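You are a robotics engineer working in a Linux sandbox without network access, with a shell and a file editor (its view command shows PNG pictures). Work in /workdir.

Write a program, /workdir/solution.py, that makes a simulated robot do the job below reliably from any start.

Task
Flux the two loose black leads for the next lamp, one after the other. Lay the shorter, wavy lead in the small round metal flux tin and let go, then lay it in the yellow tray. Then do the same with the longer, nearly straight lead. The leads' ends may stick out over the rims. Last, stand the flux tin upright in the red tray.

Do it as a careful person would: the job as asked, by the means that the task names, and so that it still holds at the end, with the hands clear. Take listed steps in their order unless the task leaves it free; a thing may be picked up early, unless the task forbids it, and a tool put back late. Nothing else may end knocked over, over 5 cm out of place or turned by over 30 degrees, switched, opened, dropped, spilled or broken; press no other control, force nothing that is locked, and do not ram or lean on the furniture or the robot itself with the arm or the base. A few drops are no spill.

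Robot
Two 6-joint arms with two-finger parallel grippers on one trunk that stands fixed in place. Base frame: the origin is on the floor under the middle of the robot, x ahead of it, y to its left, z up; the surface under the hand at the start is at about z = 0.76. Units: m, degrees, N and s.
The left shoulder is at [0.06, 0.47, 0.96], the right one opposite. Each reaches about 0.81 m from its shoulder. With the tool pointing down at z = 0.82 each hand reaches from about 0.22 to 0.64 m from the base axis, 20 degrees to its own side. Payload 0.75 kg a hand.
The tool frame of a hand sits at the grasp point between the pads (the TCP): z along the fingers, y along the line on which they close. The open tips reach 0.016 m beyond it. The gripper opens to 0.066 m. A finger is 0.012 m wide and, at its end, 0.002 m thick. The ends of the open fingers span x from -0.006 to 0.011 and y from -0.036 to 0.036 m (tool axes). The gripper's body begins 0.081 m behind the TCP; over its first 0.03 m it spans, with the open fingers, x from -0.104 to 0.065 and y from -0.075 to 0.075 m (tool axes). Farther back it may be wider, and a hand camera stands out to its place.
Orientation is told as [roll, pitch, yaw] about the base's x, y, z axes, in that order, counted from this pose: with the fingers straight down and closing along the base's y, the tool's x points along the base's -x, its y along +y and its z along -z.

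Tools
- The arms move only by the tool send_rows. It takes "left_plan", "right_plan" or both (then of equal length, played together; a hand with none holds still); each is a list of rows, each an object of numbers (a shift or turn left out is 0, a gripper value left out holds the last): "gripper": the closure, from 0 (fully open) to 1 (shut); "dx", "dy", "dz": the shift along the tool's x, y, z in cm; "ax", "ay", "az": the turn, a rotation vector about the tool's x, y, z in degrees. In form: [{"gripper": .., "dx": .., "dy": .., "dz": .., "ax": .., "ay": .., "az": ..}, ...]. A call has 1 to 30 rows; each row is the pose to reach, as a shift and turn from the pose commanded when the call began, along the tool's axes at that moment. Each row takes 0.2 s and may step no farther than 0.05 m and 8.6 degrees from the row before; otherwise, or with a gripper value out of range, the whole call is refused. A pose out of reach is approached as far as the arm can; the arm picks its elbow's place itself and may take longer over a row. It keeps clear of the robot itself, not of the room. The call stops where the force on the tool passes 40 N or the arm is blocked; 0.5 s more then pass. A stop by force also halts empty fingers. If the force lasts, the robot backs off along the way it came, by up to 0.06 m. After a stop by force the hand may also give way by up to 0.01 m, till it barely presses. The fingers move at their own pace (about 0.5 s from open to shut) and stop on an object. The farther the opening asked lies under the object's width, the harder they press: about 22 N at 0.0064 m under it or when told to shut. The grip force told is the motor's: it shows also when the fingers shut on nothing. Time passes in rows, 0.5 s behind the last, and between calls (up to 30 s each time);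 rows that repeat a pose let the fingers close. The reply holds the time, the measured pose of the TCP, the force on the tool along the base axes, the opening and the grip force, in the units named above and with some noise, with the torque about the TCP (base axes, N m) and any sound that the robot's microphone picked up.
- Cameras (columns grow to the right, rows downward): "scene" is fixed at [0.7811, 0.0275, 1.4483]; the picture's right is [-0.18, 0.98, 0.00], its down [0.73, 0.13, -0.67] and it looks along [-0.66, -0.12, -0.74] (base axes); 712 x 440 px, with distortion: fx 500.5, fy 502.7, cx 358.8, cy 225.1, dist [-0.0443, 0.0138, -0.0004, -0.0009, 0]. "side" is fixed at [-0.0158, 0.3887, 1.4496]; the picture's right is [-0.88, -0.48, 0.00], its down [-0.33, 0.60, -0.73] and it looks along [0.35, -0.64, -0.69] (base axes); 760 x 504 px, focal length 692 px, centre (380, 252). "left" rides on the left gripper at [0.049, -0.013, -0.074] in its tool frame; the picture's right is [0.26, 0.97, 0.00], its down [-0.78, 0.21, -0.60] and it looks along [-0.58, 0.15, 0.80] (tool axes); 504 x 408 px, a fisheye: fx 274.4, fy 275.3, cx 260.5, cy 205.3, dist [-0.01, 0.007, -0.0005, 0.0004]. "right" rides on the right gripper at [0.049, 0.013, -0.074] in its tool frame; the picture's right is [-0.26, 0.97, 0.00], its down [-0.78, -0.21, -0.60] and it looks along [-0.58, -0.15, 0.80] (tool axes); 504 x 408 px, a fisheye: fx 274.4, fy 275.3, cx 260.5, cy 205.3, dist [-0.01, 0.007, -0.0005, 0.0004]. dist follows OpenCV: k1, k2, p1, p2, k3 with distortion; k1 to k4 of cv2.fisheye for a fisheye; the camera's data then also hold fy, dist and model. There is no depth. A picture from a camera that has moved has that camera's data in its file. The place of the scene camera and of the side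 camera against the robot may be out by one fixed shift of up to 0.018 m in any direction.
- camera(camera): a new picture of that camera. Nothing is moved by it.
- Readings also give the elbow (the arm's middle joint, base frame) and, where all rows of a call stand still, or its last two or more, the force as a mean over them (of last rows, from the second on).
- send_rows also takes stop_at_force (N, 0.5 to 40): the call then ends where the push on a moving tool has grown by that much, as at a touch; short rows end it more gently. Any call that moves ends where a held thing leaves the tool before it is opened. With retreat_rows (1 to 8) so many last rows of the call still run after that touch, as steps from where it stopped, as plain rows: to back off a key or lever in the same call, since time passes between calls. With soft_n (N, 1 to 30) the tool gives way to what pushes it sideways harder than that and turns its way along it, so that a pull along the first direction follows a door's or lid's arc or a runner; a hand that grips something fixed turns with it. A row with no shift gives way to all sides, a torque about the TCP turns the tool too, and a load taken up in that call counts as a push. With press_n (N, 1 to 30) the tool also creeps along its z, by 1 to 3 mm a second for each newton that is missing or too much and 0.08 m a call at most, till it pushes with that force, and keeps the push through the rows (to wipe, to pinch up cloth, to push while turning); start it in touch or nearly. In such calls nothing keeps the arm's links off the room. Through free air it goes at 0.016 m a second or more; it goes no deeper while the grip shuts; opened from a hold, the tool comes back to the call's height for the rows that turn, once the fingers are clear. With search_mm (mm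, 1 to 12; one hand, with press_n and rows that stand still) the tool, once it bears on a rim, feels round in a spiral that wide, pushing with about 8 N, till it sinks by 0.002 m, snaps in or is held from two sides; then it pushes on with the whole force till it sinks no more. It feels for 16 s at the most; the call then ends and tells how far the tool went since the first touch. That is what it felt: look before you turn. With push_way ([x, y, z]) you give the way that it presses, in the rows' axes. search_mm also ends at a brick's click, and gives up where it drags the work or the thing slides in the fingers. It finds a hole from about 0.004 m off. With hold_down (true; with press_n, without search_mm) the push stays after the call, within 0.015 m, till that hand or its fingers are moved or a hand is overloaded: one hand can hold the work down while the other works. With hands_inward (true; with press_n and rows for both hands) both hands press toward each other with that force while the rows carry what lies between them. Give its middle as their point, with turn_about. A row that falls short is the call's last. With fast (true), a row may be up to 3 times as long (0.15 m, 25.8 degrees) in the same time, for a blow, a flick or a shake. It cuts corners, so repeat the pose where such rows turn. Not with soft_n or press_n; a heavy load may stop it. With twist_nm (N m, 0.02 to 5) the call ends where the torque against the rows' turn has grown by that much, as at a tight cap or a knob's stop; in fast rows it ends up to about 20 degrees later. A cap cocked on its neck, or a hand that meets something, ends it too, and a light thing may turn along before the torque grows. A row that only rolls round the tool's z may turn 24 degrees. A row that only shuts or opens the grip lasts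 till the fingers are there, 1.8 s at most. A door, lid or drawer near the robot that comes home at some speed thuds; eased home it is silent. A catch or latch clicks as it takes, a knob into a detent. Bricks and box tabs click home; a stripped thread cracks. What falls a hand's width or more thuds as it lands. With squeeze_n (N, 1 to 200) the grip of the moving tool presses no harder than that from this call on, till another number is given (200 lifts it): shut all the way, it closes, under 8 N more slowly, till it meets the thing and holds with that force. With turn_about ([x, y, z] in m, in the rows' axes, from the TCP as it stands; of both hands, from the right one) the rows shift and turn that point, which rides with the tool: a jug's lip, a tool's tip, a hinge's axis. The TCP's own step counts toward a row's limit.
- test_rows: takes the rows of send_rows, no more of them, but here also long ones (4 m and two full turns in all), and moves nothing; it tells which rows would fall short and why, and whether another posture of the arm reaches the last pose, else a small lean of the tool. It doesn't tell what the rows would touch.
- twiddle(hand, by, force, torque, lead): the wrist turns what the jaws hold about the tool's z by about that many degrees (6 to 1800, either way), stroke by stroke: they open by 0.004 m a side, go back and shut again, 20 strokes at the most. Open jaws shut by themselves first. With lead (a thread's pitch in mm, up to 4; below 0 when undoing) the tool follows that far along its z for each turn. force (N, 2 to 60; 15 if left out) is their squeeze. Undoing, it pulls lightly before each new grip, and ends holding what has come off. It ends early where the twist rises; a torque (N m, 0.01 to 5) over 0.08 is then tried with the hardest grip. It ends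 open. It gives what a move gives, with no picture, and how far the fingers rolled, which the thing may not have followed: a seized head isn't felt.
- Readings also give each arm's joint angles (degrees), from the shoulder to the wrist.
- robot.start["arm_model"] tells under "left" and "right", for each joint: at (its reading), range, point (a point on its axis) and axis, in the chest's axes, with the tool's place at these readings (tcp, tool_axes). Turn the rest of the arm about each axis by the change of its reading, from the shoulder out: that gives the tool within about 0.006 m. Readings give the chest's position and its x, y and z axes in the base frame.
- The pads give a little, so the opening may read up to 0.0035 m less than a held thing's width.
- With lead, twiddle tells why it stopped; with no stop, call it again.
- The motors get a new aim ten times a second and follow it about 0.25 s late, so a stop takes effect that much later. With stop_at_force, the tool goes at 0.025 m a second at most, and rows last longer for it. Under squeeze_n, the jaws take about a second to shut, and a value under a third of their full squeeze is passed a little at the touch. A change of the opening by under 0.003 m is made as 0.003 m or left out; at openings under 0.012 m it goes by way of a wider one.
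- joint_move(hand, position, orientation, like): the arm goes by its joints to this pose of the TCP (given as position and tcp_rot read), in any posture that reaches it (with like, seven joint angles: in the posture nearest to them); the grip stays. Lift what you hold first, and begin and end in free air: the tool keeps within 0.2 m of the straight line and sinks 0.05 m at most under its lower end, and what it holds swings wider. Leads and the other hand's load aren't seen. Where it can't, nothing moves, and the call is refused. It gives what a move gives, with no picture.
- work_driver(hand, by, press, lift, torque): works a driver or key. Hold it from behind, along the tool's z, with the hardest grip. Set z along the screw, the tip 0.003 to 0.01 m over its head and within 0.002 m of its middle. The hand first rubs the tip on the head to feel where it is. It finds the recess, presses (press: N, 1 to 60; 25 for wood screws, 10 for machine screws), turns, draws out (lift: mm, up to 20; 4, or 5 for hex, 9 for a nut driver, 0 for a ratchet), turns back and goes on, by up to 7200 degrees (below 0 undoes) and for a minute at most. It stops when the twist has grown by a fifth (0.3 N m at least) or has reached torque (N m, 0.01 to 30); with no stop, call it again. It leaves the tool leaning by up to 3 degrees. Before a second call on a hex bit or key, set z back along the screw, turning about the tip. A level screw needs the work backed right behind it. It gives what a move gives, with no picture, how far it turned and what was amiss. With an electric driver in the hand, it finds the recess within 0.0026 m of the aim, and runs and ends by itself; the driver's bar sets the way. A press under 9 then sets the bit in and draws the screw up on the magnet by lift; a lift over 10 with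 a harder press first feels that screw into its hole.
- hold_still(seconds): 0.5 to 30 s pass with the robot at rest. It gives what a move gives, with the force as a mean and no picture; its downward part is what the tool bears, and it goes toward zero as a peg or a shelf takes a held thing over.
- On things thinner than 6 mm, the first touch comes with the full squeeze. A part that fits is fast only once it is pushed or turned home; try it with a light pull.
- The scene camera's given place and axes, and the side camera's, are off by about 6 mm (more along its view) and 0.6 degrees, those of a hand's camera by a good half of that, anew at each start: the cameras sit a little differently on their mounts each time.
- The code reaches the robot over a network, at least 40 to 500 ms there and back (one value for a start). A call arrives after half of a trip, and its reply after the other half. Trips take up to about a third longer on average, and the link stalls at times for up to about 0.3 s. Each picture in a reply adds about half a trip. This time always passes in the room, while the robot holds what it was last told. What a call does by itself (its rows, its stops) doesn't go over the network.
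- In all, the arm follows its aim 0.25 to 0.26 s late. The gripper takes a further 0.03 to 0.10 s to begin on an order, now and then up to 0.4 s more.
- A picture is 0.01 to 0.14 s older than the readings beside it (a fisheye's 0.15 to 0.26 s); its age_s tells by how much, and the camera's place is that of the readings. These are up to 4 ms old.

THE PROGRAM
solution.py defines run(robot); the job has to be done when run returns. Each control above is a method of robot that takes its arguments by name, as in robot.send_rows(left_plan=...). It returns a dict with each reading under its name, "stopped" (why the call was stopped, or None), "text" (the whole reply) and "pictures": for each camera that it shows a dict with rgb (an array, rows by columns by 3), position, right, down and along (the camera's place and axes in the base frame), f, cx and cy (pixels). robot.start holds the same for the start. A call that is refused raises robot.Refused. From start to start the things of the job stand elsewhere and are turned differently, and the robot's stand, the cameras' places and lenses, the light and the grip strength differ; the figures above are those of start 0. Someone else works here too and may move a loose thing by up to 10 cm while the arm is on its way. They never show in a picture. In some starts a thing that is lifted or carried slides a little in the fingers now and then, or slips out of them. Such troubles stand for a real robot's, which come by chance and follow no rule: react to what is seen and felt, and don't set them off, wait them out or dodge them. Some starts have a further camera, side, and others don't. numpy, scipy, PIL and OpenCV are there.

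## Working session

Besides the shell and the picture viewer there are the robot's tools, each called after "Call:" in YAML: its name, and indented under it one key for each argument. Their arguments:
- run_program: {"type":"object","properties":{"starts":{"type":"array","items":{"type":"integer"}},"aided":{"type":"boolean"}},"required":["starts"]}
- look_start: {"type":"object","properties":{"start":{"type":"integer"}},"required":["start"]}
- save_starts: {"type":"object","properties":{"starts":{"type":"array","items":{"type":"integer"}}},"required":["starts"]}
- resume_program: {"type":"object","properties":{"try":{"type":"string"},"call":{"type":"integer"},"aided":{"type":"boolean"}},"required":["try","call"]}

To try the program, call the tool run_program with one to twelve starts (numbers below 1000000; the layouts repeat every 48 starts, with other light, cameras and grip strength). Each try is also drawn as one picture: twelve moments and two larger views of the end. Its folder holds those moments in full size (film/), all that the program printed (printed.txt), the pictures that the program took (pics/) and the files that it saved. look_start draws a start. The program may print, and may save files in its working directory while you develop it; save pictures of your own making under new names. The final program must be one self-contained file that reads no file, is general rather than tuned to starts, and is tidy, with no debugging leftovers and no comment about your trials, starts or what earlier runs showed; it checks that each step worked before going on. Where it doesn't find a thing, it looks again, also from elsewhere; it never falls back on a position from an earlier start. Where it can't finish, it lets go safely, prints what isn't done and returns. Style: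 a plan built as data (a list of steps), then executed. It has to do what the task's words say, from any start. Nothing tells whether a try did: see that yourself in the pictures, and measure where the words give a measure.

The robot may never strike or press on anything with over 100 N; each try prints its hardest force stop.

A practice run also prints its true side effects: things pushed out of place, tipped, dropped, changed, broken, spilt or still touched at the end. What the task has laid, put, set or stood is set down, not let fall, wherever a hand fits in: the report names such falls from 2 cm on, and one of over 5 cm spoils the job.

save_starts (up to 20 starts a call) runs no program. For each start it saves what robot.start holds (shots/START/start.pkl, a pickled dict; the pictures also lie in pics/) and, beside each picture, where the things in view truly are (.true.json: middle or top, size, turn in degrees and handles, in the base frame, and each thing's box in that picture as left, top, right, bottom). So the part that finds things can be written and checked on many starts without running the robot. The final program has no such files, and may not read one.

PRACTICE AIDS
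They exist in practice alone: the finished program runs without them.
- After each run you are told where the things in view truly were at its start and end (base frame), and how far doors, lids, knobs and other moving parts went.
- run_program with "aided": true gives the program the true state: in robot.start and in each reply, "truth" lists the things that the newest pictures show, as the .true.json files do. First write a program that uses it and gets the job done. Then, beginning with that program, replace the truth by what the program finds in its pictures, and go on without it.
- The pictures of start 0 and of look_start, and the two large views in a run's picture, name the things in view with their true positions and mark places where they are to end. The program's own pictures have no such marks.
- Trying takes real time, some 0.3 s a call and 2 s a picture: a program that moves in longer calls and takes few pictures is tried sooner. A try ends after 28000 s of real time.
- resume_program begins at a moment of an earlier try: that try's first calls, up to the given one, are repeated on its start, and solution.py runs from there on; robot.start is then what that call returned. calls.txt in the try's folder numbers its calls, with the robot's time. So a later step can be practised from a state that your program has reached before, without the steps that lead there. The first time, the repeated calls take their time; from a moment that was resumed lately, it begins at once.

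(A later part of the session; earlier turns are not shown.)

View /workdir/dev/m.png

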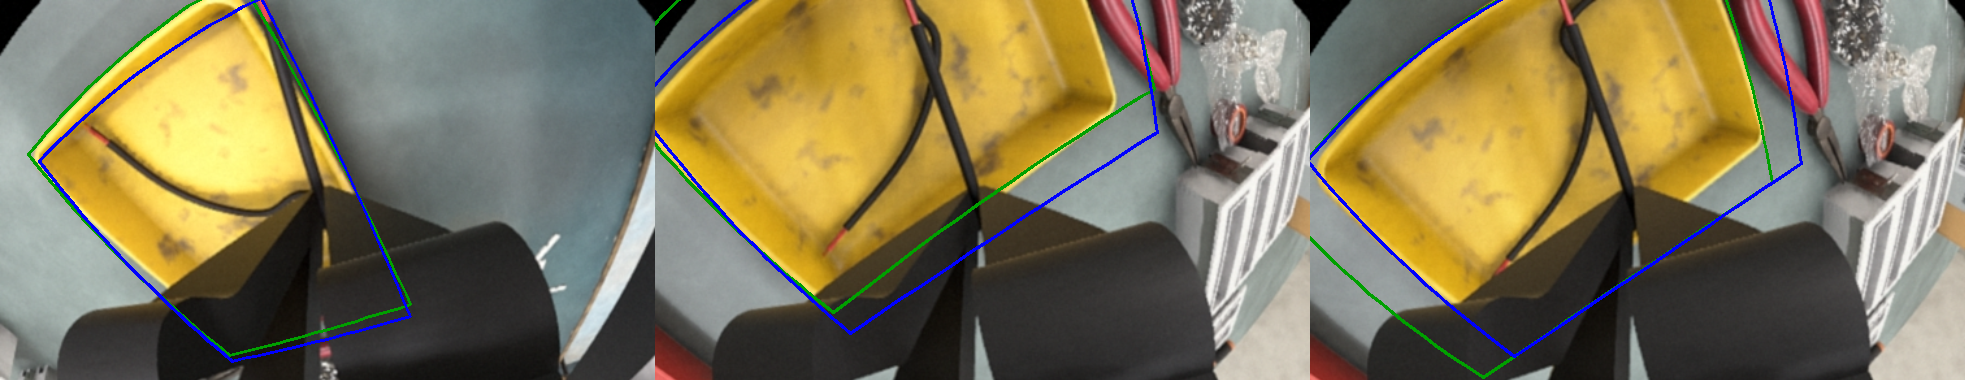

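```bash
cd /workdir; wc -l src/*.py; cat src/a_head.py src/b_view.py
```

```text
   99 src/a_head.py
  188 src/b_view.py
  405 src/c_things.py
  149 src/d_arm.py
  118 src/e_choose.py
  309 src/f_job.py
   86 src/z_debug.py
 1354 total
"""Flux two leads in the tin, lay them in the yellow tray, and stand the tin in the red tray.

The job is a list of steps, each of which takes one thing to another. Things are found roughly in any
picture by their shape and colour, and measured exactly by the working hand's camera, close up, because
only that camera's place against the fingertips can be known well. Lengths are in m, angles in degrees.
"""
from dataclasses import dataclass
from functools import partial
from itertools import product

import cv2
import numpy as np
from scipy.interpolate import CubicSpline
from scipy.spatial.transform import Rotation

BENCH = 0.76
PLATE_EDGE, PLATE_TOP = 0.177, 0.835
WORK_AREA = ((0.17, -0.48), (0.64, 0.32))
UP = np.array([0.0, 0.0, 1.0])
TOOL_DOWN = np.diag([-1.0, 1.0, -1.0])
IMPOSSIBLE = 1000.0


# ---------------------------------------------------------------- geometry

def turn(axis, degrees):
    """Rotation matrices about the coordinate axis 0, 1 or 2."""
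    c, s = np.cos(np.radians(degrees)), np.sin(np.radians(degrees))
    i, j = (axis + 1) % 3, (axis + 2) % 3
    matrix = np.zeros(c.shape + (3, 3))
    matrix[..., axis, axis] = 1
    matrix[..., i, i] = matrix[..., j, j] = c
    matrix[..., i, j], matrix[..., j, i] = -s, s
    return matrix


def spin(vector):
    """Rotation matrix of a rotation vector."""
    return Rotation.from_rotvec(vector, degrees=True).as_matrix()


def spin_of(matrix):
    return Rotation.from_matrix(matrix).as_rotvec(degrees=True)


def length(vector):
    return np.linalg.norm(vector, axis=-1)


def unit(vector):
    return vector / (length(vector)[..., None] + 1e-12)


def heading(vector):
    return np.degrees(np.arctan2(vector[..., 1], vector[..., 0]))


def wrap(degrees, period=360.0):
    return (degrees + period / 2) % period - period / 2


def ramp(value, low, high):
    """0 up to low, 1 from high on."""
    return np.clip((value - low) / (high - low), 0.0, 1.0)


def combinations(*choices):
    """Every combination of the choices, as one array for each of them."""
    return [grid.ravel() for grid in np.meshgrid(*choices, indexing="ij")]


@dataclass
class Pose:
    """A place and a rotation matrix, or a stack of them."""
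    p: np.ndarray
    R: np.ndarray

    def __getitem__(self, index):
        return Pose(self.p[index], self.R[index])

    def __matmul__(self, other):
        return Pose(self.p + self.R @ other.p, self.R @ other.R)

    def inverse(self):
        return Pose(-self.R.T @ self.p, self.R.T)

    def apply(self, points):
        return points @ self.R.swapaxes(-1, -2) + (self.p if self.p.ndim == 1 else self.p[:, None])

    def shifted(self, shift):
        return Pose(self.p + shift, self.R)

    def raised(self, height):
        return self.shifted(np.multiply.outer(height, UP))


class Failed(Exception):
    """An attempt went wrong, so that the step has to be tried again."""


# ---------------------------------------------------------------- pictures

# A finger's outline in the tool frame, y counted outward from its pad: down the outer edge, across the tip, up
# the inner edge. With the further corners it encloses the whole finger.
FINGER_OUTLINE = np.array([[16.0, 20.6, -20.9], [9.1, 0.2, 18.9], [-0.8, -0.3, 17.0], [-27.0, 7.2, -51.5]]) / 1000
FINGER_CORNERS = np.array([[27, 4, -38], [28, 28, -38], [26, 30, -52], [20, 32, -70], [20, 3, -70], [-29, 4, -70],
                           [-30, 32, -70]]) / 1000
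FINGERTIP = np.array([0.004, 0.0, 0.017])


def on_finger(points, side, opening):
    """Places points of the finger model on one finger (side -1 or 1), in the tool frame."""
    return (points + [0.0, opening / 2, 0.0]) * [1, side, 1]


class View:
    """A picture that tells the colour seen at points in space."""

    def __init__(self, picture):
        self.lens = picture
        self.eye = np.array(picture["position"], float)
        u, _, v = np.linalg.svd(np.array([picture["right"], picture["down"], picture["along"]], float))
        self.axes = u @ v
        self.rgb = cv2.GaussianBlur(np.asarray(picture["rgb"], np.float32), (0, 0), 0.6)
        self.clear = np.ones(self.rgb.shape[:2], np.float32)
        self.fisheye = picture.get("model") == "fisheye"
        if self.fisheye:
            rows, columns = np.indices(self.clear.shape)
            self.clear[np.hypot(columns - picture["cx"], rows - picture["cy"]) > picture["f"]] = 0

    def project(self, points):
        x, y, z = np.moveaxis((points - self.eye) @ self.axes.T, -1, 0)
        k = self.lens.get("dist", np.zeros(5))
        if self.fisheye:
            radius = np.hypot(x, y) + 1e-12
            angle = np.arctan2(radius, z)
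            scale = angle * np.polyval([k[3], k[2], k[1], k[0], 1.0], angle ** 2) / radius
            u, v = x * scale, y * scale
        else:
            x, y = (np.clip(c / np.maximum(z, 1e-6), -1.5, 1.5) for c in (x, y))
            r2 = x * x + y * y
            scale = np.polyval([k[4], k[1], k[0], 1.0], r2)
            u = x * scale + 2 * k[2] * x * y + k[3] * (r2 + 2 * x * x)
            v = y * scale + 2 * k[3] * x * y + k[2] * (r2 + 2 * y * y)
        f = self.lens["f"]
        return np.stack([u * f + self.lens["cx"], v * self.lens.get("fy", f) + self.lens["cy"]], -1)

    def colours(self, points):
        """The colours at a grid of points, and which of these points the picture shows."""
        pixels = self.project(points).astype(np.float32)
        return (cv2.remap(self.rgb, pixels, None, cv2.INTER_LINEAR, borderMode=cv2.BORDER_REPLICATE),
                cv2.remap(self.clear, pixels, None, cv2.INTER_LINEAR) > 0.99)

    def pixel_size(self, point):
        return length(point - self.eye) / self.lens["f"]

    def onto(self, points, height):
        """Where the rays to the points meet a level plane."""
        rays = points - self.eye
        return self.eye + rays * ((height - self.eye[2]) / rays[..., 2:])

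    def across(self, points, tangents):
        """Directions across a curve, as the camera sees it."""
        return unit(np.cross(tangents, points - self.eye))

    def profiles(self, points, directions, offsets):
        return self.colours(points[:, None] + directions[:, None] * np.asarray(offsets)[:, None])

    def hide(self, corners):
        """Marks what lies behind a convex body as not shown."""
        points = ((corners[:, None] + corners) / 2).reshape(-1, 3)
        hull = cv2.convexHull(self.project(points).round().astype(np.int32))
        cv2.fillConvexPoly(self.clear, hull, 0)
        cv2.polylines(self.clear, [hull], True, 0, 5)


class Plan:
    """A view laid out from above on a level plane, over a box of places and a margin round it."""

    def __init__(self, view, box, height, cell, margin):
        self.cell, self.height = cell, height
        self.margin = int(np.ceil(margin / cell))
        self.low = np.array(box[0], float)
        self.size = np.ceil((np.array(box[1]) - self.low) / cell).astype(int)
        x, y = np.meshgrid(*(self.low[i] + cell * np.arange(-self.margin, self.size[i] + self.margin)
                             for i in (0, 1)), indexing="ij")
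        self.rgb, self.seen = view.colours(np.dstack([x, y, np.full_like(x, height)]))
        self.middle = self.place(self.size / 2)

    def place(self, index):
        return np.append(self.low + self.cell * np.asarray(index), self.height)

    def inner(self, layer, shift=(0, 0)):
        """The part of a layer that lies over the box, shifted by whole cells."""
        i, j = self.margin + shift[0], self.margin + shift[1]
        return layer[i:i + self.size[0], j:j + self.size[1]]

    def total(self, layers, offsets):
        """For every place in the box, the sum of the layers' values, each at its offset from that place."""
        shifts = np.clip(np.round(offsets[:, :2] / self.cell), -self.margin, self.margin).astype(int)
        result = np.zeros(self.size, np.float32)
        for layer, shift in zip(layers, shifts):
            result += self.inner(layer, shift)
        return result

    def lines(self, channel, flank, count):
        """For each of some directions: the channel along a short line, and along its two flanks."""
        for angle in np.arange(count) * np.pi / count:
            along = np.array([np.sin(angle), np.cos(angle)])
            kernel = np.zeros((9, 9), np.float32)
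            cv2.line(kernel, *(np.round(4 + s * 2.4 * along).astype(int).tolist() for s in (-1, 1)), 1.0)
            line = cv2.filter2D(channel, -1, kernel / kernel.sum())
            shift = np.array([along[1], -along[0]]) * flank / self.cell
            yield line, *(cv2.warpAffine(line, np.c_[np.eye(2), s * shift], line.shape[1::-1],
                                         borderMode=cv2.BORDER_REPLICATE) for s in (-1, 1))


def direction_index(tangents, count):
    return np.round(np.arctan2(tangents[:, 1], tangents[:, 0]) * count / np.pi).astype(int) % count


def peak(scores):
    index = np.unravel_index(scores.argmax(), scores.shape)
    return float(scores[index]), index


def best_offsets(strength, offsets, reach):
    """For each profile: the offset of its strongest feature within reach, and that feature's strength."""
    best = (strength * (1 - 0.4 * (offsets / reach) ** 2) - (abs(offsets) > reach)).argmax(1)
    return offsets[best], strength[np.arange(len(best)), best]


def fit_pose(pose, measure, reaches, slack):
    """Moves a pose till its model lies on the features that are seen near it.

    measure(pose, reach) gives model points, directions, the features' offsets along these, and weights.
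    slack: how far the pose may well shift along, and turn about, the base axes.
    """
    stiffness = np.diag(0.001 / np.r_[slack[:3], np.radians(slack[3:])])
    total = np.zeros(6)
    for reach in reaches:
        points, directions, offsets, weights = measure(pose, reach)
        rows = np.hstack([directions, np.cross(points - pose.p, directions)])
        step = np.zeros(6)
        for scale in (1.0, 0.5, 0.25):
            w = weights / np.sqrt(1 + ((rows @ step - offsets) / (scale * reach)) ** 2)
            step = np.linalg.lstsq(np.vstack([rows * w[:, None], stiffness]),
                                   np.r_[offsets * w, -stiffness @ total], rcond=None)[0]
        total += step
        pose = Pose(pose.p + step[:3], spin(np.degrees(step[3:])) @ pose.R)
    return pose


def joined(parts):
    return tuple(np.concatenate(column) for column in zip(*parts))


def camera_shift(picture, tool, opening):
    """How far a hand's camera sits from its stated place (tool axes), judged by the fingers' outline."""
    view = View(picture)
    pieces = [(0, np.linspace(0.35, 0.95, 12)), (1, np.linspace(0.25, 0.75, 4)), (2, np.linspace(0.03, 0.5, 12))]
    edge = np.diff(FINGER_OUTLINE, axis=0)
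    outline = np.vstack([FINGER_OUTLINE[i] + np.outer(part, edge[i]) for i, part in pieces])
    ahead = outline + np.vstack([np.outer(np.ones_like(part), edge[i]) for i, part in pieces])
    points, onward = (tool.apply(np.vstack([on_finger(c, side, opening) for side in (-1, 1)])) - tool.p
                      for c in (outline, ahead))
    tangents = (onward - points) * np.repeat([1, -1], len(outline))[:, None]

    def rise(pose, offsets, half):
        at = pose.apply(points)
        outward = view.across(at, tangents)
        inside, outside = (np.log(view.profiles(at, outward, offsets + s * half)[0].max(-1) + 20) for s in (-1, 1))
        return at, outward, outside - inside

    def measure(pose, reach):
        offsets = np.linspace(-reach, reach, 41)
        at, outward, strength = rise(pose, offsets, 0.0005)
        found, strength = best_offsets(strength, offsets, reach)
        return at, outward, found, 3 * ramp(strength, 0.1, 0.4)

    steps = np.arange(-0.009, 0.0091, 0.0015)
    guesses = [Pose(tool.p + np.array(shift) @ view.axes, np.eye(3))
               for shift in product(steps, steps, steps[::3])]
    guess = max(guesses, key=lambda pose: np.clip(rise(pose, np.zeros(1), 0.0013)[2], -1, 1).mean())
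    fitted = fit_pose(guess, measure, (0.003, 0.002, 0.0015, 0.001), (0.005,) * 3 + (0.01,) * 3)
    return tool.R.T @ (tool.p - fitted.p)
```

```bash
cd /workdir; cat src/c_things.py
```

```text
# ---------------------------------------------------------------- the things, and how they are found

@dataclass
class Sighting:
    pose: Pose
    quality: float
    seen: float

    def worth(self):
        return self.quality + 0.5 * min(self.seen, 0.7)


def box_around(point, half):
    return point[:2] - half, point[:2] + half


class Lead:
    """A stiff black lead: bare end, red cores, sheath, red cores, plug. Its x axis runs along it to the plug."""
    RADIUS = 0.0018
    DIRECTIONS = 12
    GOOD = 0.72
    BITE, ROLLS, STANDS = 0.008, (0, -7, 7, -17, 17, -30, 30), False
    STEREO = True

    def __init__(self, name, course_mm, balance_mm):
        """course_mm: the middle line as it lies on the bench; its second point and the last but two end the sheath."""
        self.name, self.pose, self.witness = name, None, None
        course = np.array(course_mm) / 1000
        knots = np.r_[0, np.cumsum(length(np.diff(course, axis=0)))]
        self.curve = CubicSpline(knots, course)
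        self.sheath = np.arange(knots[1], knots[-3], 0.004)
        self.cores = np.array([[0.003, knots[1]], knots[-3:-1]])
        along = np.linspace(0, knots[-1], 90)
        self.body = self.curve(along)
        self.radii = np.where(along > knots[-2], 2 * self.RADIUS, self.RADIUS)
        self.beyond = np.vstack([self.curve(end) + np.outer([0.008, 0.012, 0.016], sign * self.curve(end, 1))
                                 for end, sign in ((0, -1), (knots[-1], 1))])
        self.balance = np.array(balance_mm) / 1000
        self.middle = along[length(self.body - self.balance).argmin()]

    def at(self, pose, along):
        """Points and tangents, at distances along the lead."""
        return pose.apply(self.curve(along)), unit(self.curve(along, 1)) @ pose.R.T

    def anchors(self):
        """Where the lead can be pinched, its direction there, the way up, and a cost for the place."""
        along = self.sheath[1:-1]
        bend = length(self.curve(along, 2))
        return *self.at(self.pose, along), UP, ((along - self.middle) / 0.02) ** 2 + bend / 25

    def walls(self, points):
        """How far points lie beside the lead, and its height there, as for a container without an inside."""
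        body = self.pose.apply(self.body[::3])
        distances = length(points[..., None, :2] - body[:, :2])
        top = body[distances.argmin(-1), 2] + 2 * self.RADIUS
        return distances.min(-1), top, top

    def layings(self, hold):
        """Ways to lay the held lead along the base's x axis: attitudes, shifts along it, and costs."""
        hanging = TOOL_DOWN @ hold.R
        level = turn(1, np.degrees(np.arcsin(hanging[2, 0]))) @ turn(2, -heading(hanging[:, 0])) @ hanging
        slope, offset = np.array([(0, 0), (-9, 0), (9, 0), (-11, 0.012), (-11, 0.022), (11, -0.022), (11, -0.032)]).T
        index, roll = combinations(range(len(slope)), (0, -12, 12, -24, 24, -36, 36))
        return turn(1, slope[index]) @ turn(0, roll) @ level, offset[index], abs(slope[index]) / 11

    @staticmethod
    def darkness(line, flank):
        return (flank - line) / (flank + 25)

    @staticmethod
    def redness(rgb):
        return (rgb[..., 0] - rgb[..., 1]) / (rgb[..., 0] + rgb[..., 1] + 30)

    @staticmethod
    def scales(view, point):
        """How far from the lead its flanks are taken, and how much of its contrast this camera keeps."""
        pixel = view.pixel_size(point)
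        return max(0.0036, 2.4 * pixel), min(1.0, 0.0011 / pixel)

    def dark_profiles(self, view, points, tangents, offsets):
        """Directions across the lead; how much darker a line is than both flanks, and than one; what is in sight."""
        flank, sharpness = self.scales(view, points.mean(0))
        across = view.across(points, tangents)
        colours, seen = zip(*(view.profiles(points, across, np.asarray(offsets) + s * flank) for s in (0, -1, 1)))
        line, *flanks = np.max(colours, -1)
        return across, *(self.darkness(line, side) / sharpness for side in np.sort(flanks, 0)), np.all(seen, 0)

    def red_profile(self, view, points, tangents):
        flank, sharpness = self.scales(view, points.mean(0))
        offsets = [-1.6 * flank, 1.6 * flank, -0.0026, -0.0013, 0.0, 0.0013, 0.0026]
        rgb, seen = view.profiles(points, view.across(points, tangents), offsets)
        red = self.redness(rgb)
        return (red[:, 2:].max(1) - red[:, :2].max(1)) / sharpness, seen.all(1)

    def measure(self, view, pose, reach):
        points, tangents = self.at(pose, self.sheath)
        offsets = np.linspace(-reach, reach, 25)
        across, dark, _, seen = self.dark_profiles(view, points, tangents, offsets)
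        found, dark = best_offsets(dark * seen, offsets, reach)
        parts = [(points, across, found, ramp(dark, 0.06, 0.25))]
        shifts = np.linspace(-2 * reach, 2 * reach, 25)
        for end, sign in ((self.cores[0, 1], -1), (self.cores[1, 0], 1)):
            point, tangent = self.at(pose, np.array([end]))
            (red, seen), (black, also) = (
                self.red_profile(view, point + (shifts + s * sign * 0.002)[:, None] * tangent, tangent) for s in (1, -1))
            found, rise = best_offsets(((ramp(red, 0, 0.3) - ramp(black, 0, 0.3)) * seen * also)[None], shifts, 2 * reach)
            onward = np.cross(unit(point - view.eye), view.across(point, tangent))
            parts.append((point, onward, found * (onward * tangent).sum(), 2 * ramp(rise, 0.15, 0.5)))
        return joined(parts)

    def judge(self, view, pose):
        """How well the picture shows the sheath, red cores at both its ends, and no more sheath beyond."""
        near = [-0.0007, 0.0, 0.0007]
        _, line, edge, seen = self.dark_profiles(view, *self.at(pose, self.sheath), near)
        seen = seen.all(1)
        sheath = np.maximum(ramp(line, 0.04, 0.22), 0.6 * ramp(edge, 0.2, 0.4)).max(1)
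        quality = (sheath * seen).sum() / max(seen.sum(), 8)
        for core in self.cores:
            red, shown = self.red_profile(view, *self.at(pose, np.linspace(core[0] - 0.002, core[1] + 0.002, 7)))
            missing = 1 - ramp(np.sort(red)[-3:].mean(), 0.03, 0.11) if shown.all() else 0.55
            quality -= 0.22 * missing * self.scales(view, pose.p)[1]
        beyond = pose.apply(self.beyond)
        _, line, _, shown = self.dark_profiles(view, beyond, np.repeat(beyond[[2, 5]] - beyond[[0, 3]], 3, 0), near)
        return quality - 0.15 * (ramp(line, 0.06, 0.25) * shown).max(1).mean(), seen.mean()

    def refine(self, views, pose, slack, reaches=(0.006, 0.005, 0.004, 0.003, 0.002, 0.002)):
        pose = fit_pose(pose, lambda at, reach: joined(self.measure(v, at, reach) for v in views), reaches, slack)
        poses = [fit_pose(pose, partial(self.measure, view), (0.002, 0.002), (0.002, 0.002, 0.0005, 0.3, 0.3, 0.5))
                 for view in views]
        quality, seen = np.array([self.judge(*pair) for pair in zip(views, poses)]).T
        return Sighting(poses[0], np.average(quality, weights=seen + 1e-6), seen.max())

    def guesses(self, view, box, height, attitudes):
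        """The likeliest poses in the box, by matching the lead's shape to dark lines and red spots."""
        plan = Plan(view, box, height, 0.0015, 0.12)
        flank, sharpness = self.scales(view, plan.middle)
        spread = np.ones((3, 3), np.uint8)
        seen = cv2.erode(plan.seen.astype(np.uint8), np.ones((7, 7), np.uint8)) > 0
        dark = [ramp(self.darkness(line, np.minimum(left, right)) / sharpness, 0.04, 0.3)
                for line, left, right in plan.lines(plan.rgb.max(-1), 1.2 * flank, self.DIRECTIONS)]
        dark = [cv2.dilate(np.where(seen, layer, 0.4).astype(np.float32), spread) for layer in dark]
        red = cv2.morphologyEx(self.redness(plan.rgb), cv2.MORPH_TOPHAT, np.ones((7, 7), np.uint8))
        red = cv2.dilate((1.5 * ramp(red / sharpness, 0.03, 0.12) * seen).astype(np.float32), spread, iterations=2)
        along = np.r_[self.sheath[::2], self.cores.mean(1)]
        found = []
        for attitude in attitudes:
            matches = []
            for yaw in range(0, 360, 4):
                pose = Pose(plan.middle, turn(2, yaw) @ attitude)
                points, tangents = self.at(pose, along)
                flat = view.onto(points, height)
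                tangents = view.onto(points + 0.001 * tangents, height) - flat
                layers = [dark[i] for i in direction_index(tangents[:-2], self.DIRECTIONS)] + [red, red]
                score, index = peak(plan.total(layers, flat - plan.middle))
                matches.append((score, Pose(plan.place(index), pose.R)))
            found += [match for i, match in enumerate(matches)
                      if match[0] >= max(matches[i - 1][0], matches[(i + 1) % len(matches)][0])]
        return [pose for _, pose in sorted(found, key=lambda match: -match[0])]

    def find(self, view, box):
        """Looks for the lead lying flat on the bench."""
        guesses = self.guesses(view, box, BENCH + 0.003, [np.eye(3), turn(0, 180)])[:8]
        return max((self.refine([view], guess, (0.02, 0.02, 0.001, 2, 2, 10)) for guess in guesses), key=Sighting.worth)

    def examine(self, views, containers):
        """Looks for the lead near its supposed place: flat on the bench, or in any attitude in or on a container."""
        box = box_around(self.pose.p, 0.06)
        flat = self.find(views[0], box)
        if flat.worth() > 1.2 and self.room(flat.pose, containers) > 0.006:
            return flat
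        attitudes = [turn(1, pitch) @ turn(0, roll) for pitch in (0, -18, 18) for roll in range(0, 360, 45)]
        guesses = self.guesses(views[0], box, BENCH + 0.02, attitudes)[:24] + [flat.pose, self.pose]
        free = max((self.refine(views, guess, (0.02, 0.02, 0.01, 15, 15, 15)) for guess in guesses), key=Sighting.worth)
        if self.room(free.pose, containers) > -0.01 and not self.rim_gaps(free.pose, containers):
            return flat
        for _ in range(3):
            gap, ray = min(self.rim_gaps(free.pose, containers), default=0), free.pose.p - views[0].eye
            free.pose = free.pose.shifted(-ray / ray[2] * np.clip(gap, -0.005, 0.005))
        return free

    def room(self, pose, containers):
        """How far the lead keeps outside the containers."""
        return min((container.walls(pose.apply(self.body))[0].min() for container in containers), default=np.inf)

    def rim_gaps(self, pose, containers):
        """How far the lead seems to float over the rims, at its points that lie on one."""
        points, gaps = pose.apply(self.body), []
        for container in containers:
            outside, rim, _ = container.walls(points)
            over = points[:, 2] - self.radii - rim
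            gaps += list(over[(abs(outside) < 0.0035) & (over > -0.016)])
        return gaps

    def follow(self, view):
        """Finds the lead again, very near its known place and at its known height."""
        return self.refine([view], self.pose, (0.01, 0.01, 0.0005, 1, 1, 4), (0.012, 0.009, 0.006, 0.004, 0.003, 0.002))

    def view_yaws(self):
        return heading(self.pose.R[:, 0]) + np.array([0, 180])

    def lies_in(self, target):
        return target.walls(self.pose.apply(np.array([np.zeros(3), self.balance])))[0].max() < -0.01


class Container:
    """What the tin and the trays have in common."""
    STEREO = False

    def examine(self, views, containers):
        return self.find(views[0], box_around(self.pose.p, 0.06))

    def follow(self, view):
        return self.find(view, box_around(self.pose.p, 0.03))

    def view_yaws(self):
        return np.arange(0, 360, 15)


class Tin(Container):
    """The flux tin: a brown ring round a pale disc of flux. Its origin is the middle of its rim."""
    RADIUS, WALL, HEIGHT, DEPTH = 0.0316, 0.003, 0.023, 0.016
    FLUX_RADIUS, FLUX_DEPTH = 0.0264, 0.01
    GOOD, UPRIGHT = 0.75, np.cos(np.radians(14))
    BITE, ROLLS, STANDS, ROOM = 0.011, (8,), True, 0.003
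    OUTWARD = turn(2, np.arange(48) * 7.5)[..., 0]
    ROUND = np.cross(UP, OUTWARD)

    def __init__(self, name):
        self.name, self.pose, self.witness = name, None, None
        self.body = np.vstack([self.RADIUS * self.OUTWARD, self.RADIUS * self.OUTWARD - self.HEIGHT * UP])
        self.radii, self.balance = np.zeros(len(self.body)), np.zeros(3)

    def anchors(self):
        """Where the wall can be pinched, its direction there, the way up along it, and no extra cost."""
        points = self.pose.apply((self.RADIUS - self.WALL / 2) * self.OUTWARD)
        return points, self.ROUND @ self.pose.R.T, self.pose.R[:, 2], 0.0

    def layings(self, hold):
        """Ways to stand the held tin with the hand toward the base's x axis: attitudes, shifts along it, and costs."""
        offset = np.array([0, -0.01, 0.01, -0.02, 0.02])
        return turn(2, np.full(5, -heading(hold.inverse().apply(FINGERTIP)))), offset, np.zeros(5)

    def walls(self, points):
        """How far points lie outside the wall, the height of its rim, and that of the floor inside it."""
        outside = length((points - self.pose.p)[..., :2]) - self.RADIUS + self.WALL / 2
        return outside, self.pose.p[2], self.pose.p[2] - self.DEPTH

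    @staticmethod
    def paler(inside, outside):
        return np.log((inside.min(-1) + 20) / (outside.min(-1) + 20)) / 0.3

    @staticmethod
    def browner(inside, outside):
        """How much warmer than the bench, or less red than a tray, the first colour is."""
        tints = [rgb / (rgb.sum(-1, keepdims=True) + 30) for rgb in (inside, outside)]
        red, green, blue = np.moveaxis(tints[0] - tints[1], -1, 0)
        return np.maximum(red - blue, (green - red) / 2) / 0.06

    def rings(self, view, pose):
        """The rim's outline and the outline of as much flux as is in sight, each with the contrast across it."""
        eye = pose.inverse().apply(view.eye)
        flux = self.FLUX_RADIUS * self.OUTWARD - self.FLUX_DEPTH * UP
        opening = self.RADIUS - self.WALL
        hidden = length(flux + (eye - flux) * self.FLUX_DEPTH / (eye[2] + self.FLUX_DEPTH)) > opening
        flux[hidden] = opening * self.OUTWARD[hidden]
        return (pose.apply(self.RADIUS * self.OUTWARD), self.browner), (pose.apply(flux), self.paler)

    def edges(self, view, pose, offsets, half):
        """For both rings: points, inward directions, contrasts at offsets along these, and what is in sight."""
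        half = max(half, view.pixel_size(pose.p))
        for points, contrast in self.rings(view, pose):
            inward = view.across(points, self.ROUND @ pose.R.T)
            (inside, seen), (outside, also) = (view.profiles(points, inward, offsets + s * half) for s in (1, -1))
            yield points, inward, contrast(inside, outside) * seen * also, (seen & also).all(1)

    def measure(self, view, pose, reach):
        offsets = np.linspace(-reach, reach, 25)
        parts = []
        for weight, (points, inward, contrast, _) in zip((1.0, 0.6), self.edges(view, pose, offsets, 0.0008)):
            found, contrast = best_offsets(contrast / np.maximum(contrast.max(1, keepdims=True), 1), offsets, reach)
            parts.append((points, inward, found, weight * ramp(contrast, 0.15, 0.8)))
        return joined(parts)

    def judge(self, view, pose):
        """How well the picture shows both rings, and cream-coloured flux within them."""
        (_, _, rim, seen), (edge, _, flux, also) = self.edges(view, pose, np.array([-0.0005, 0.0005]), 0.0016)
        quality = sum(weight * (ramp(contrast.max(1), 0.2, 0.7) * shown).sum() / max(shown.sum(), 12)
                      for weight, contrast, shown in ((0.6, rim, seen), (0.4, flux, also)))
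        rgb, shown = view.colours(edge.mean(0) + (edge - edge.mean(0)) * np.array([0.2, 0.5, 0.8])[:, None, None])
        if shown.sum() < 20:
            return 0.0, seen.mean()
        rgb = np.median(rgb[shown], 0)
        return quality - 0.5 * ramp(np.ptp(rgb) / (rgb.max() + 1), 0.4, 0.55), seen.mean()

    def refine(self, view, pose, slack):
        pose = fit_pose(pose, partial(self.measure, view), (0.008, 0.006, 0.004, 0.003, 0.002, 0.0015, 0.001), slack)
        return Sighting(pose, *self.judge(view, pose))

    def guesses(self, view, box):
        """The places in the box that look most like the middle of the two rings."""
        plan = Plan(view, box, BENCH + self.HEIGHT, 0.0015, 0.04)
        rgb = cv2.blur(plan.rgb, (3, 3))
        scores = np.zeros(plan.size, np.float32)
        for way in self.OUTWARD[::3, :2] / plan.cell:
            for contrast, *radii in ((self.paler, 0.014, 0.029), (self.browner, 0.027, 0.037)):
                inside, outside = (np.round(radius * way).astype(int) for radius in radii)
                scores += np.where(plan.inner(plan.seen, inside) & plan.inner(plan.seen, outside),
                                   ramp(contrast(plan.inner(rgb, inside), plan.inner(rgb, outside)), 0.1, 1.0), 0.4)
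        scores = cv2.GaussianBlur(scores, (0, 0), 1.5)
        for _ in range(8):
            _, index = peak(scores)
            cv2.circle(scores, (int(index[1]), int(index[0])), 6, 0, -1)
            yield plan.place(index)

    def find(self, view, box):
        """Looks for the tin standing upright."""
        return max((self.refine(view, Pose(place, np.eye(3)), (0.02, 0.02, 0.0003, 0.3, 0.3, 0.01))
                    for place in self.guesses(view, box)), key=Sighting.worth)

    def examine(self, views, containers):
        """Looks for the tin near its supposed place: upright, or else leaning on something."""
        upright = super().examine(views, containers)
        leans = [np.eye(3)] + [spin(25 * axis) for axis in self.OUTWARD[::8]]
        place = views[0].onto(upright.pose.p, BENCH + self.HEIGHT + 0.012)
        free = max((self.refine(views[0], Pose(place, lean), (0.02, 0.02, 0.02, 20, 20, 0.01)) for lean in leans),
                   key=Sighting.worth)
        return free if free.pose.R[2, 2] < self.UPRIGHT and free.quality > upright.quality + 0.05 else upright

    def follow(self, view):
        if self.pose.R[2, 2] > self.UPRIGHT:
            return super().follow(view)
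        return self.refine(view, self.pose, (0.01, 0.01, 0.0005, 1, 1, 0.01))

    def lies_in(self, target):
        return self.pose.R[2, 2] > self.UPRIGHT and target.walls(self.pose.apply(self.body))[0].max() < 0.002


class Tray(Container):
    """A coloured tray. Its origin is the middle of its rim, and its x axis runs along its long side."""
    HALF, HEIGHT, DEPTH = np.array([0.07, 0.05]), 0.028, 0.025
    GOOD = 0.55
    ROOM = 0.025

    def __init__(self, name, hue):
        self.name, self.hue, self.pose, self.witness = name, hue, None, None

    def walls(self, points):
        """How far points lie outside the wall, the height of its rim, and that of the floor inside it."""
        over = abs(((points - self.pose.p) @ self.pose.R)[..., :2]) - (self.HALF - 0.002)
        return length(np.maximum(over, 0)) + np.minimum(over.max(-1), 0), self.pose.p[2], self.pose.p[2] - self.DEPTH

    def outline(self, view, pose):
        """The tray's corners, as seen on the plane of its rim, from its middle."""
        corners = np.array(list(product((-1, 1), (-1, 1))))
        rim = np.c_[corners * self.HALF, np.zeros(4)]
        foot = np.c_[corners * (self.HALF - 0.005), np.full(4, -self.HEIGHT)]
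        return (view.onto(pose.apply(np.vstack([rim, foot])), pose.p[2]) - pose.p)[:, :2]

    def match(self, view, box, cell, yaws, expected):
        plan = Plan(view, box, BENCH + self.HEIGHT, cell, 0.13)
        hue, saturation, value = cv2.split(cv2.cvtColor(plan.rgb / 255, cv2.COLOR_RGB2HSV))
        coloured = (abs(wrap(hue - self.hue)) < 18) & (saturation > 0.27) & (value > 0.15)
        votes = (np.where(coloured, 1.0, np.where(value < 0.25, -0.3, -1.0)) * plan.seen).astype(np.float32)
        x, y = np.indices(plan.size)
        best = (-np.inf,)
        for yaw in yaws:
            corners = self.outline(view, Pose(plan.middle, turn(2, yaw))) / cell + plan.margin
            shape = np.zeros((2 * plan.margin + 1,) * 2, np.float32)
            cv2.fillConvexPoly(shape, cv2.convexHull((16 * corners[:, ::-1]).round().astype(np.int32)), 1.0, shift=4)
            scores = cv2.matchTemplate(votes, shape, cv2.TM_CCORR)[:plan.size[0], :plan.size[1]] / shape.sum()
            if expected is not None:
                away = np.hypot(plan.low[0] + cell * x - expected.p[0], plan.low[1] + cell * y - expected.p[1])
                scores -= 0.5 * np.minimum(away, 0.04) + 0.0005 * abs(wrap(yaw - heading(expected.R[:, 0]), 180))
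            score, index = peak(scores)
            if score > best[0]:
                best = score, index, yaw, shape
        _, (i, j), yaw, shape = best
        seen, coloured = (layer[i:i + len(shape), j:j + len(shape)] for layer in (plan.seen, coloured & plan.seen))
        around = (cv2.dilate(shape, np.ones((3, 3)), iterations=int(0.012 / cell)) - shape) * seen
        quality = (coloured * shape).sum() / ((seen * shape).sum() + 1) - (coloured * around).sum() / (around.sum() + 1)
        return Sighting(Pose(plan.place((i, j)), turn(2, yaw)), quality, (seen * shape).sum() / shape.sum())

    def find(self, view, box):
        pose = self.match(view, box, 0.003, range(0, 180, 6), self.pose).pose
        for half, cell, yaws in ((0.03, 0.002, np.arange(-24, 25, 3)), (0.006, 0.001, np.arange(-3, 3.1))):
            sighting = self.match(view, box_around(pose.p, half), cell, heading(pose.R[:, 0]) + yaws, self.pose)
            pose = sighting.pose
        return sighting


class FarCorners:
    """The bench's corners beyond the work, where tall equipment may stand."""
    X, Y, TOP = 0.425, 0.405, 0.915

    @classmethod
    def walls(cls, points):
        return np.maximum(cls.X - points[..., 0], cls.Y - abs(points[..., 1])), cls.TOP, cls.TOP


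@dataclass
class FreeSpot:
    """A place on the bench to put a thing down for a while."""
    pose: Pose
    ROOM = 0.02
```

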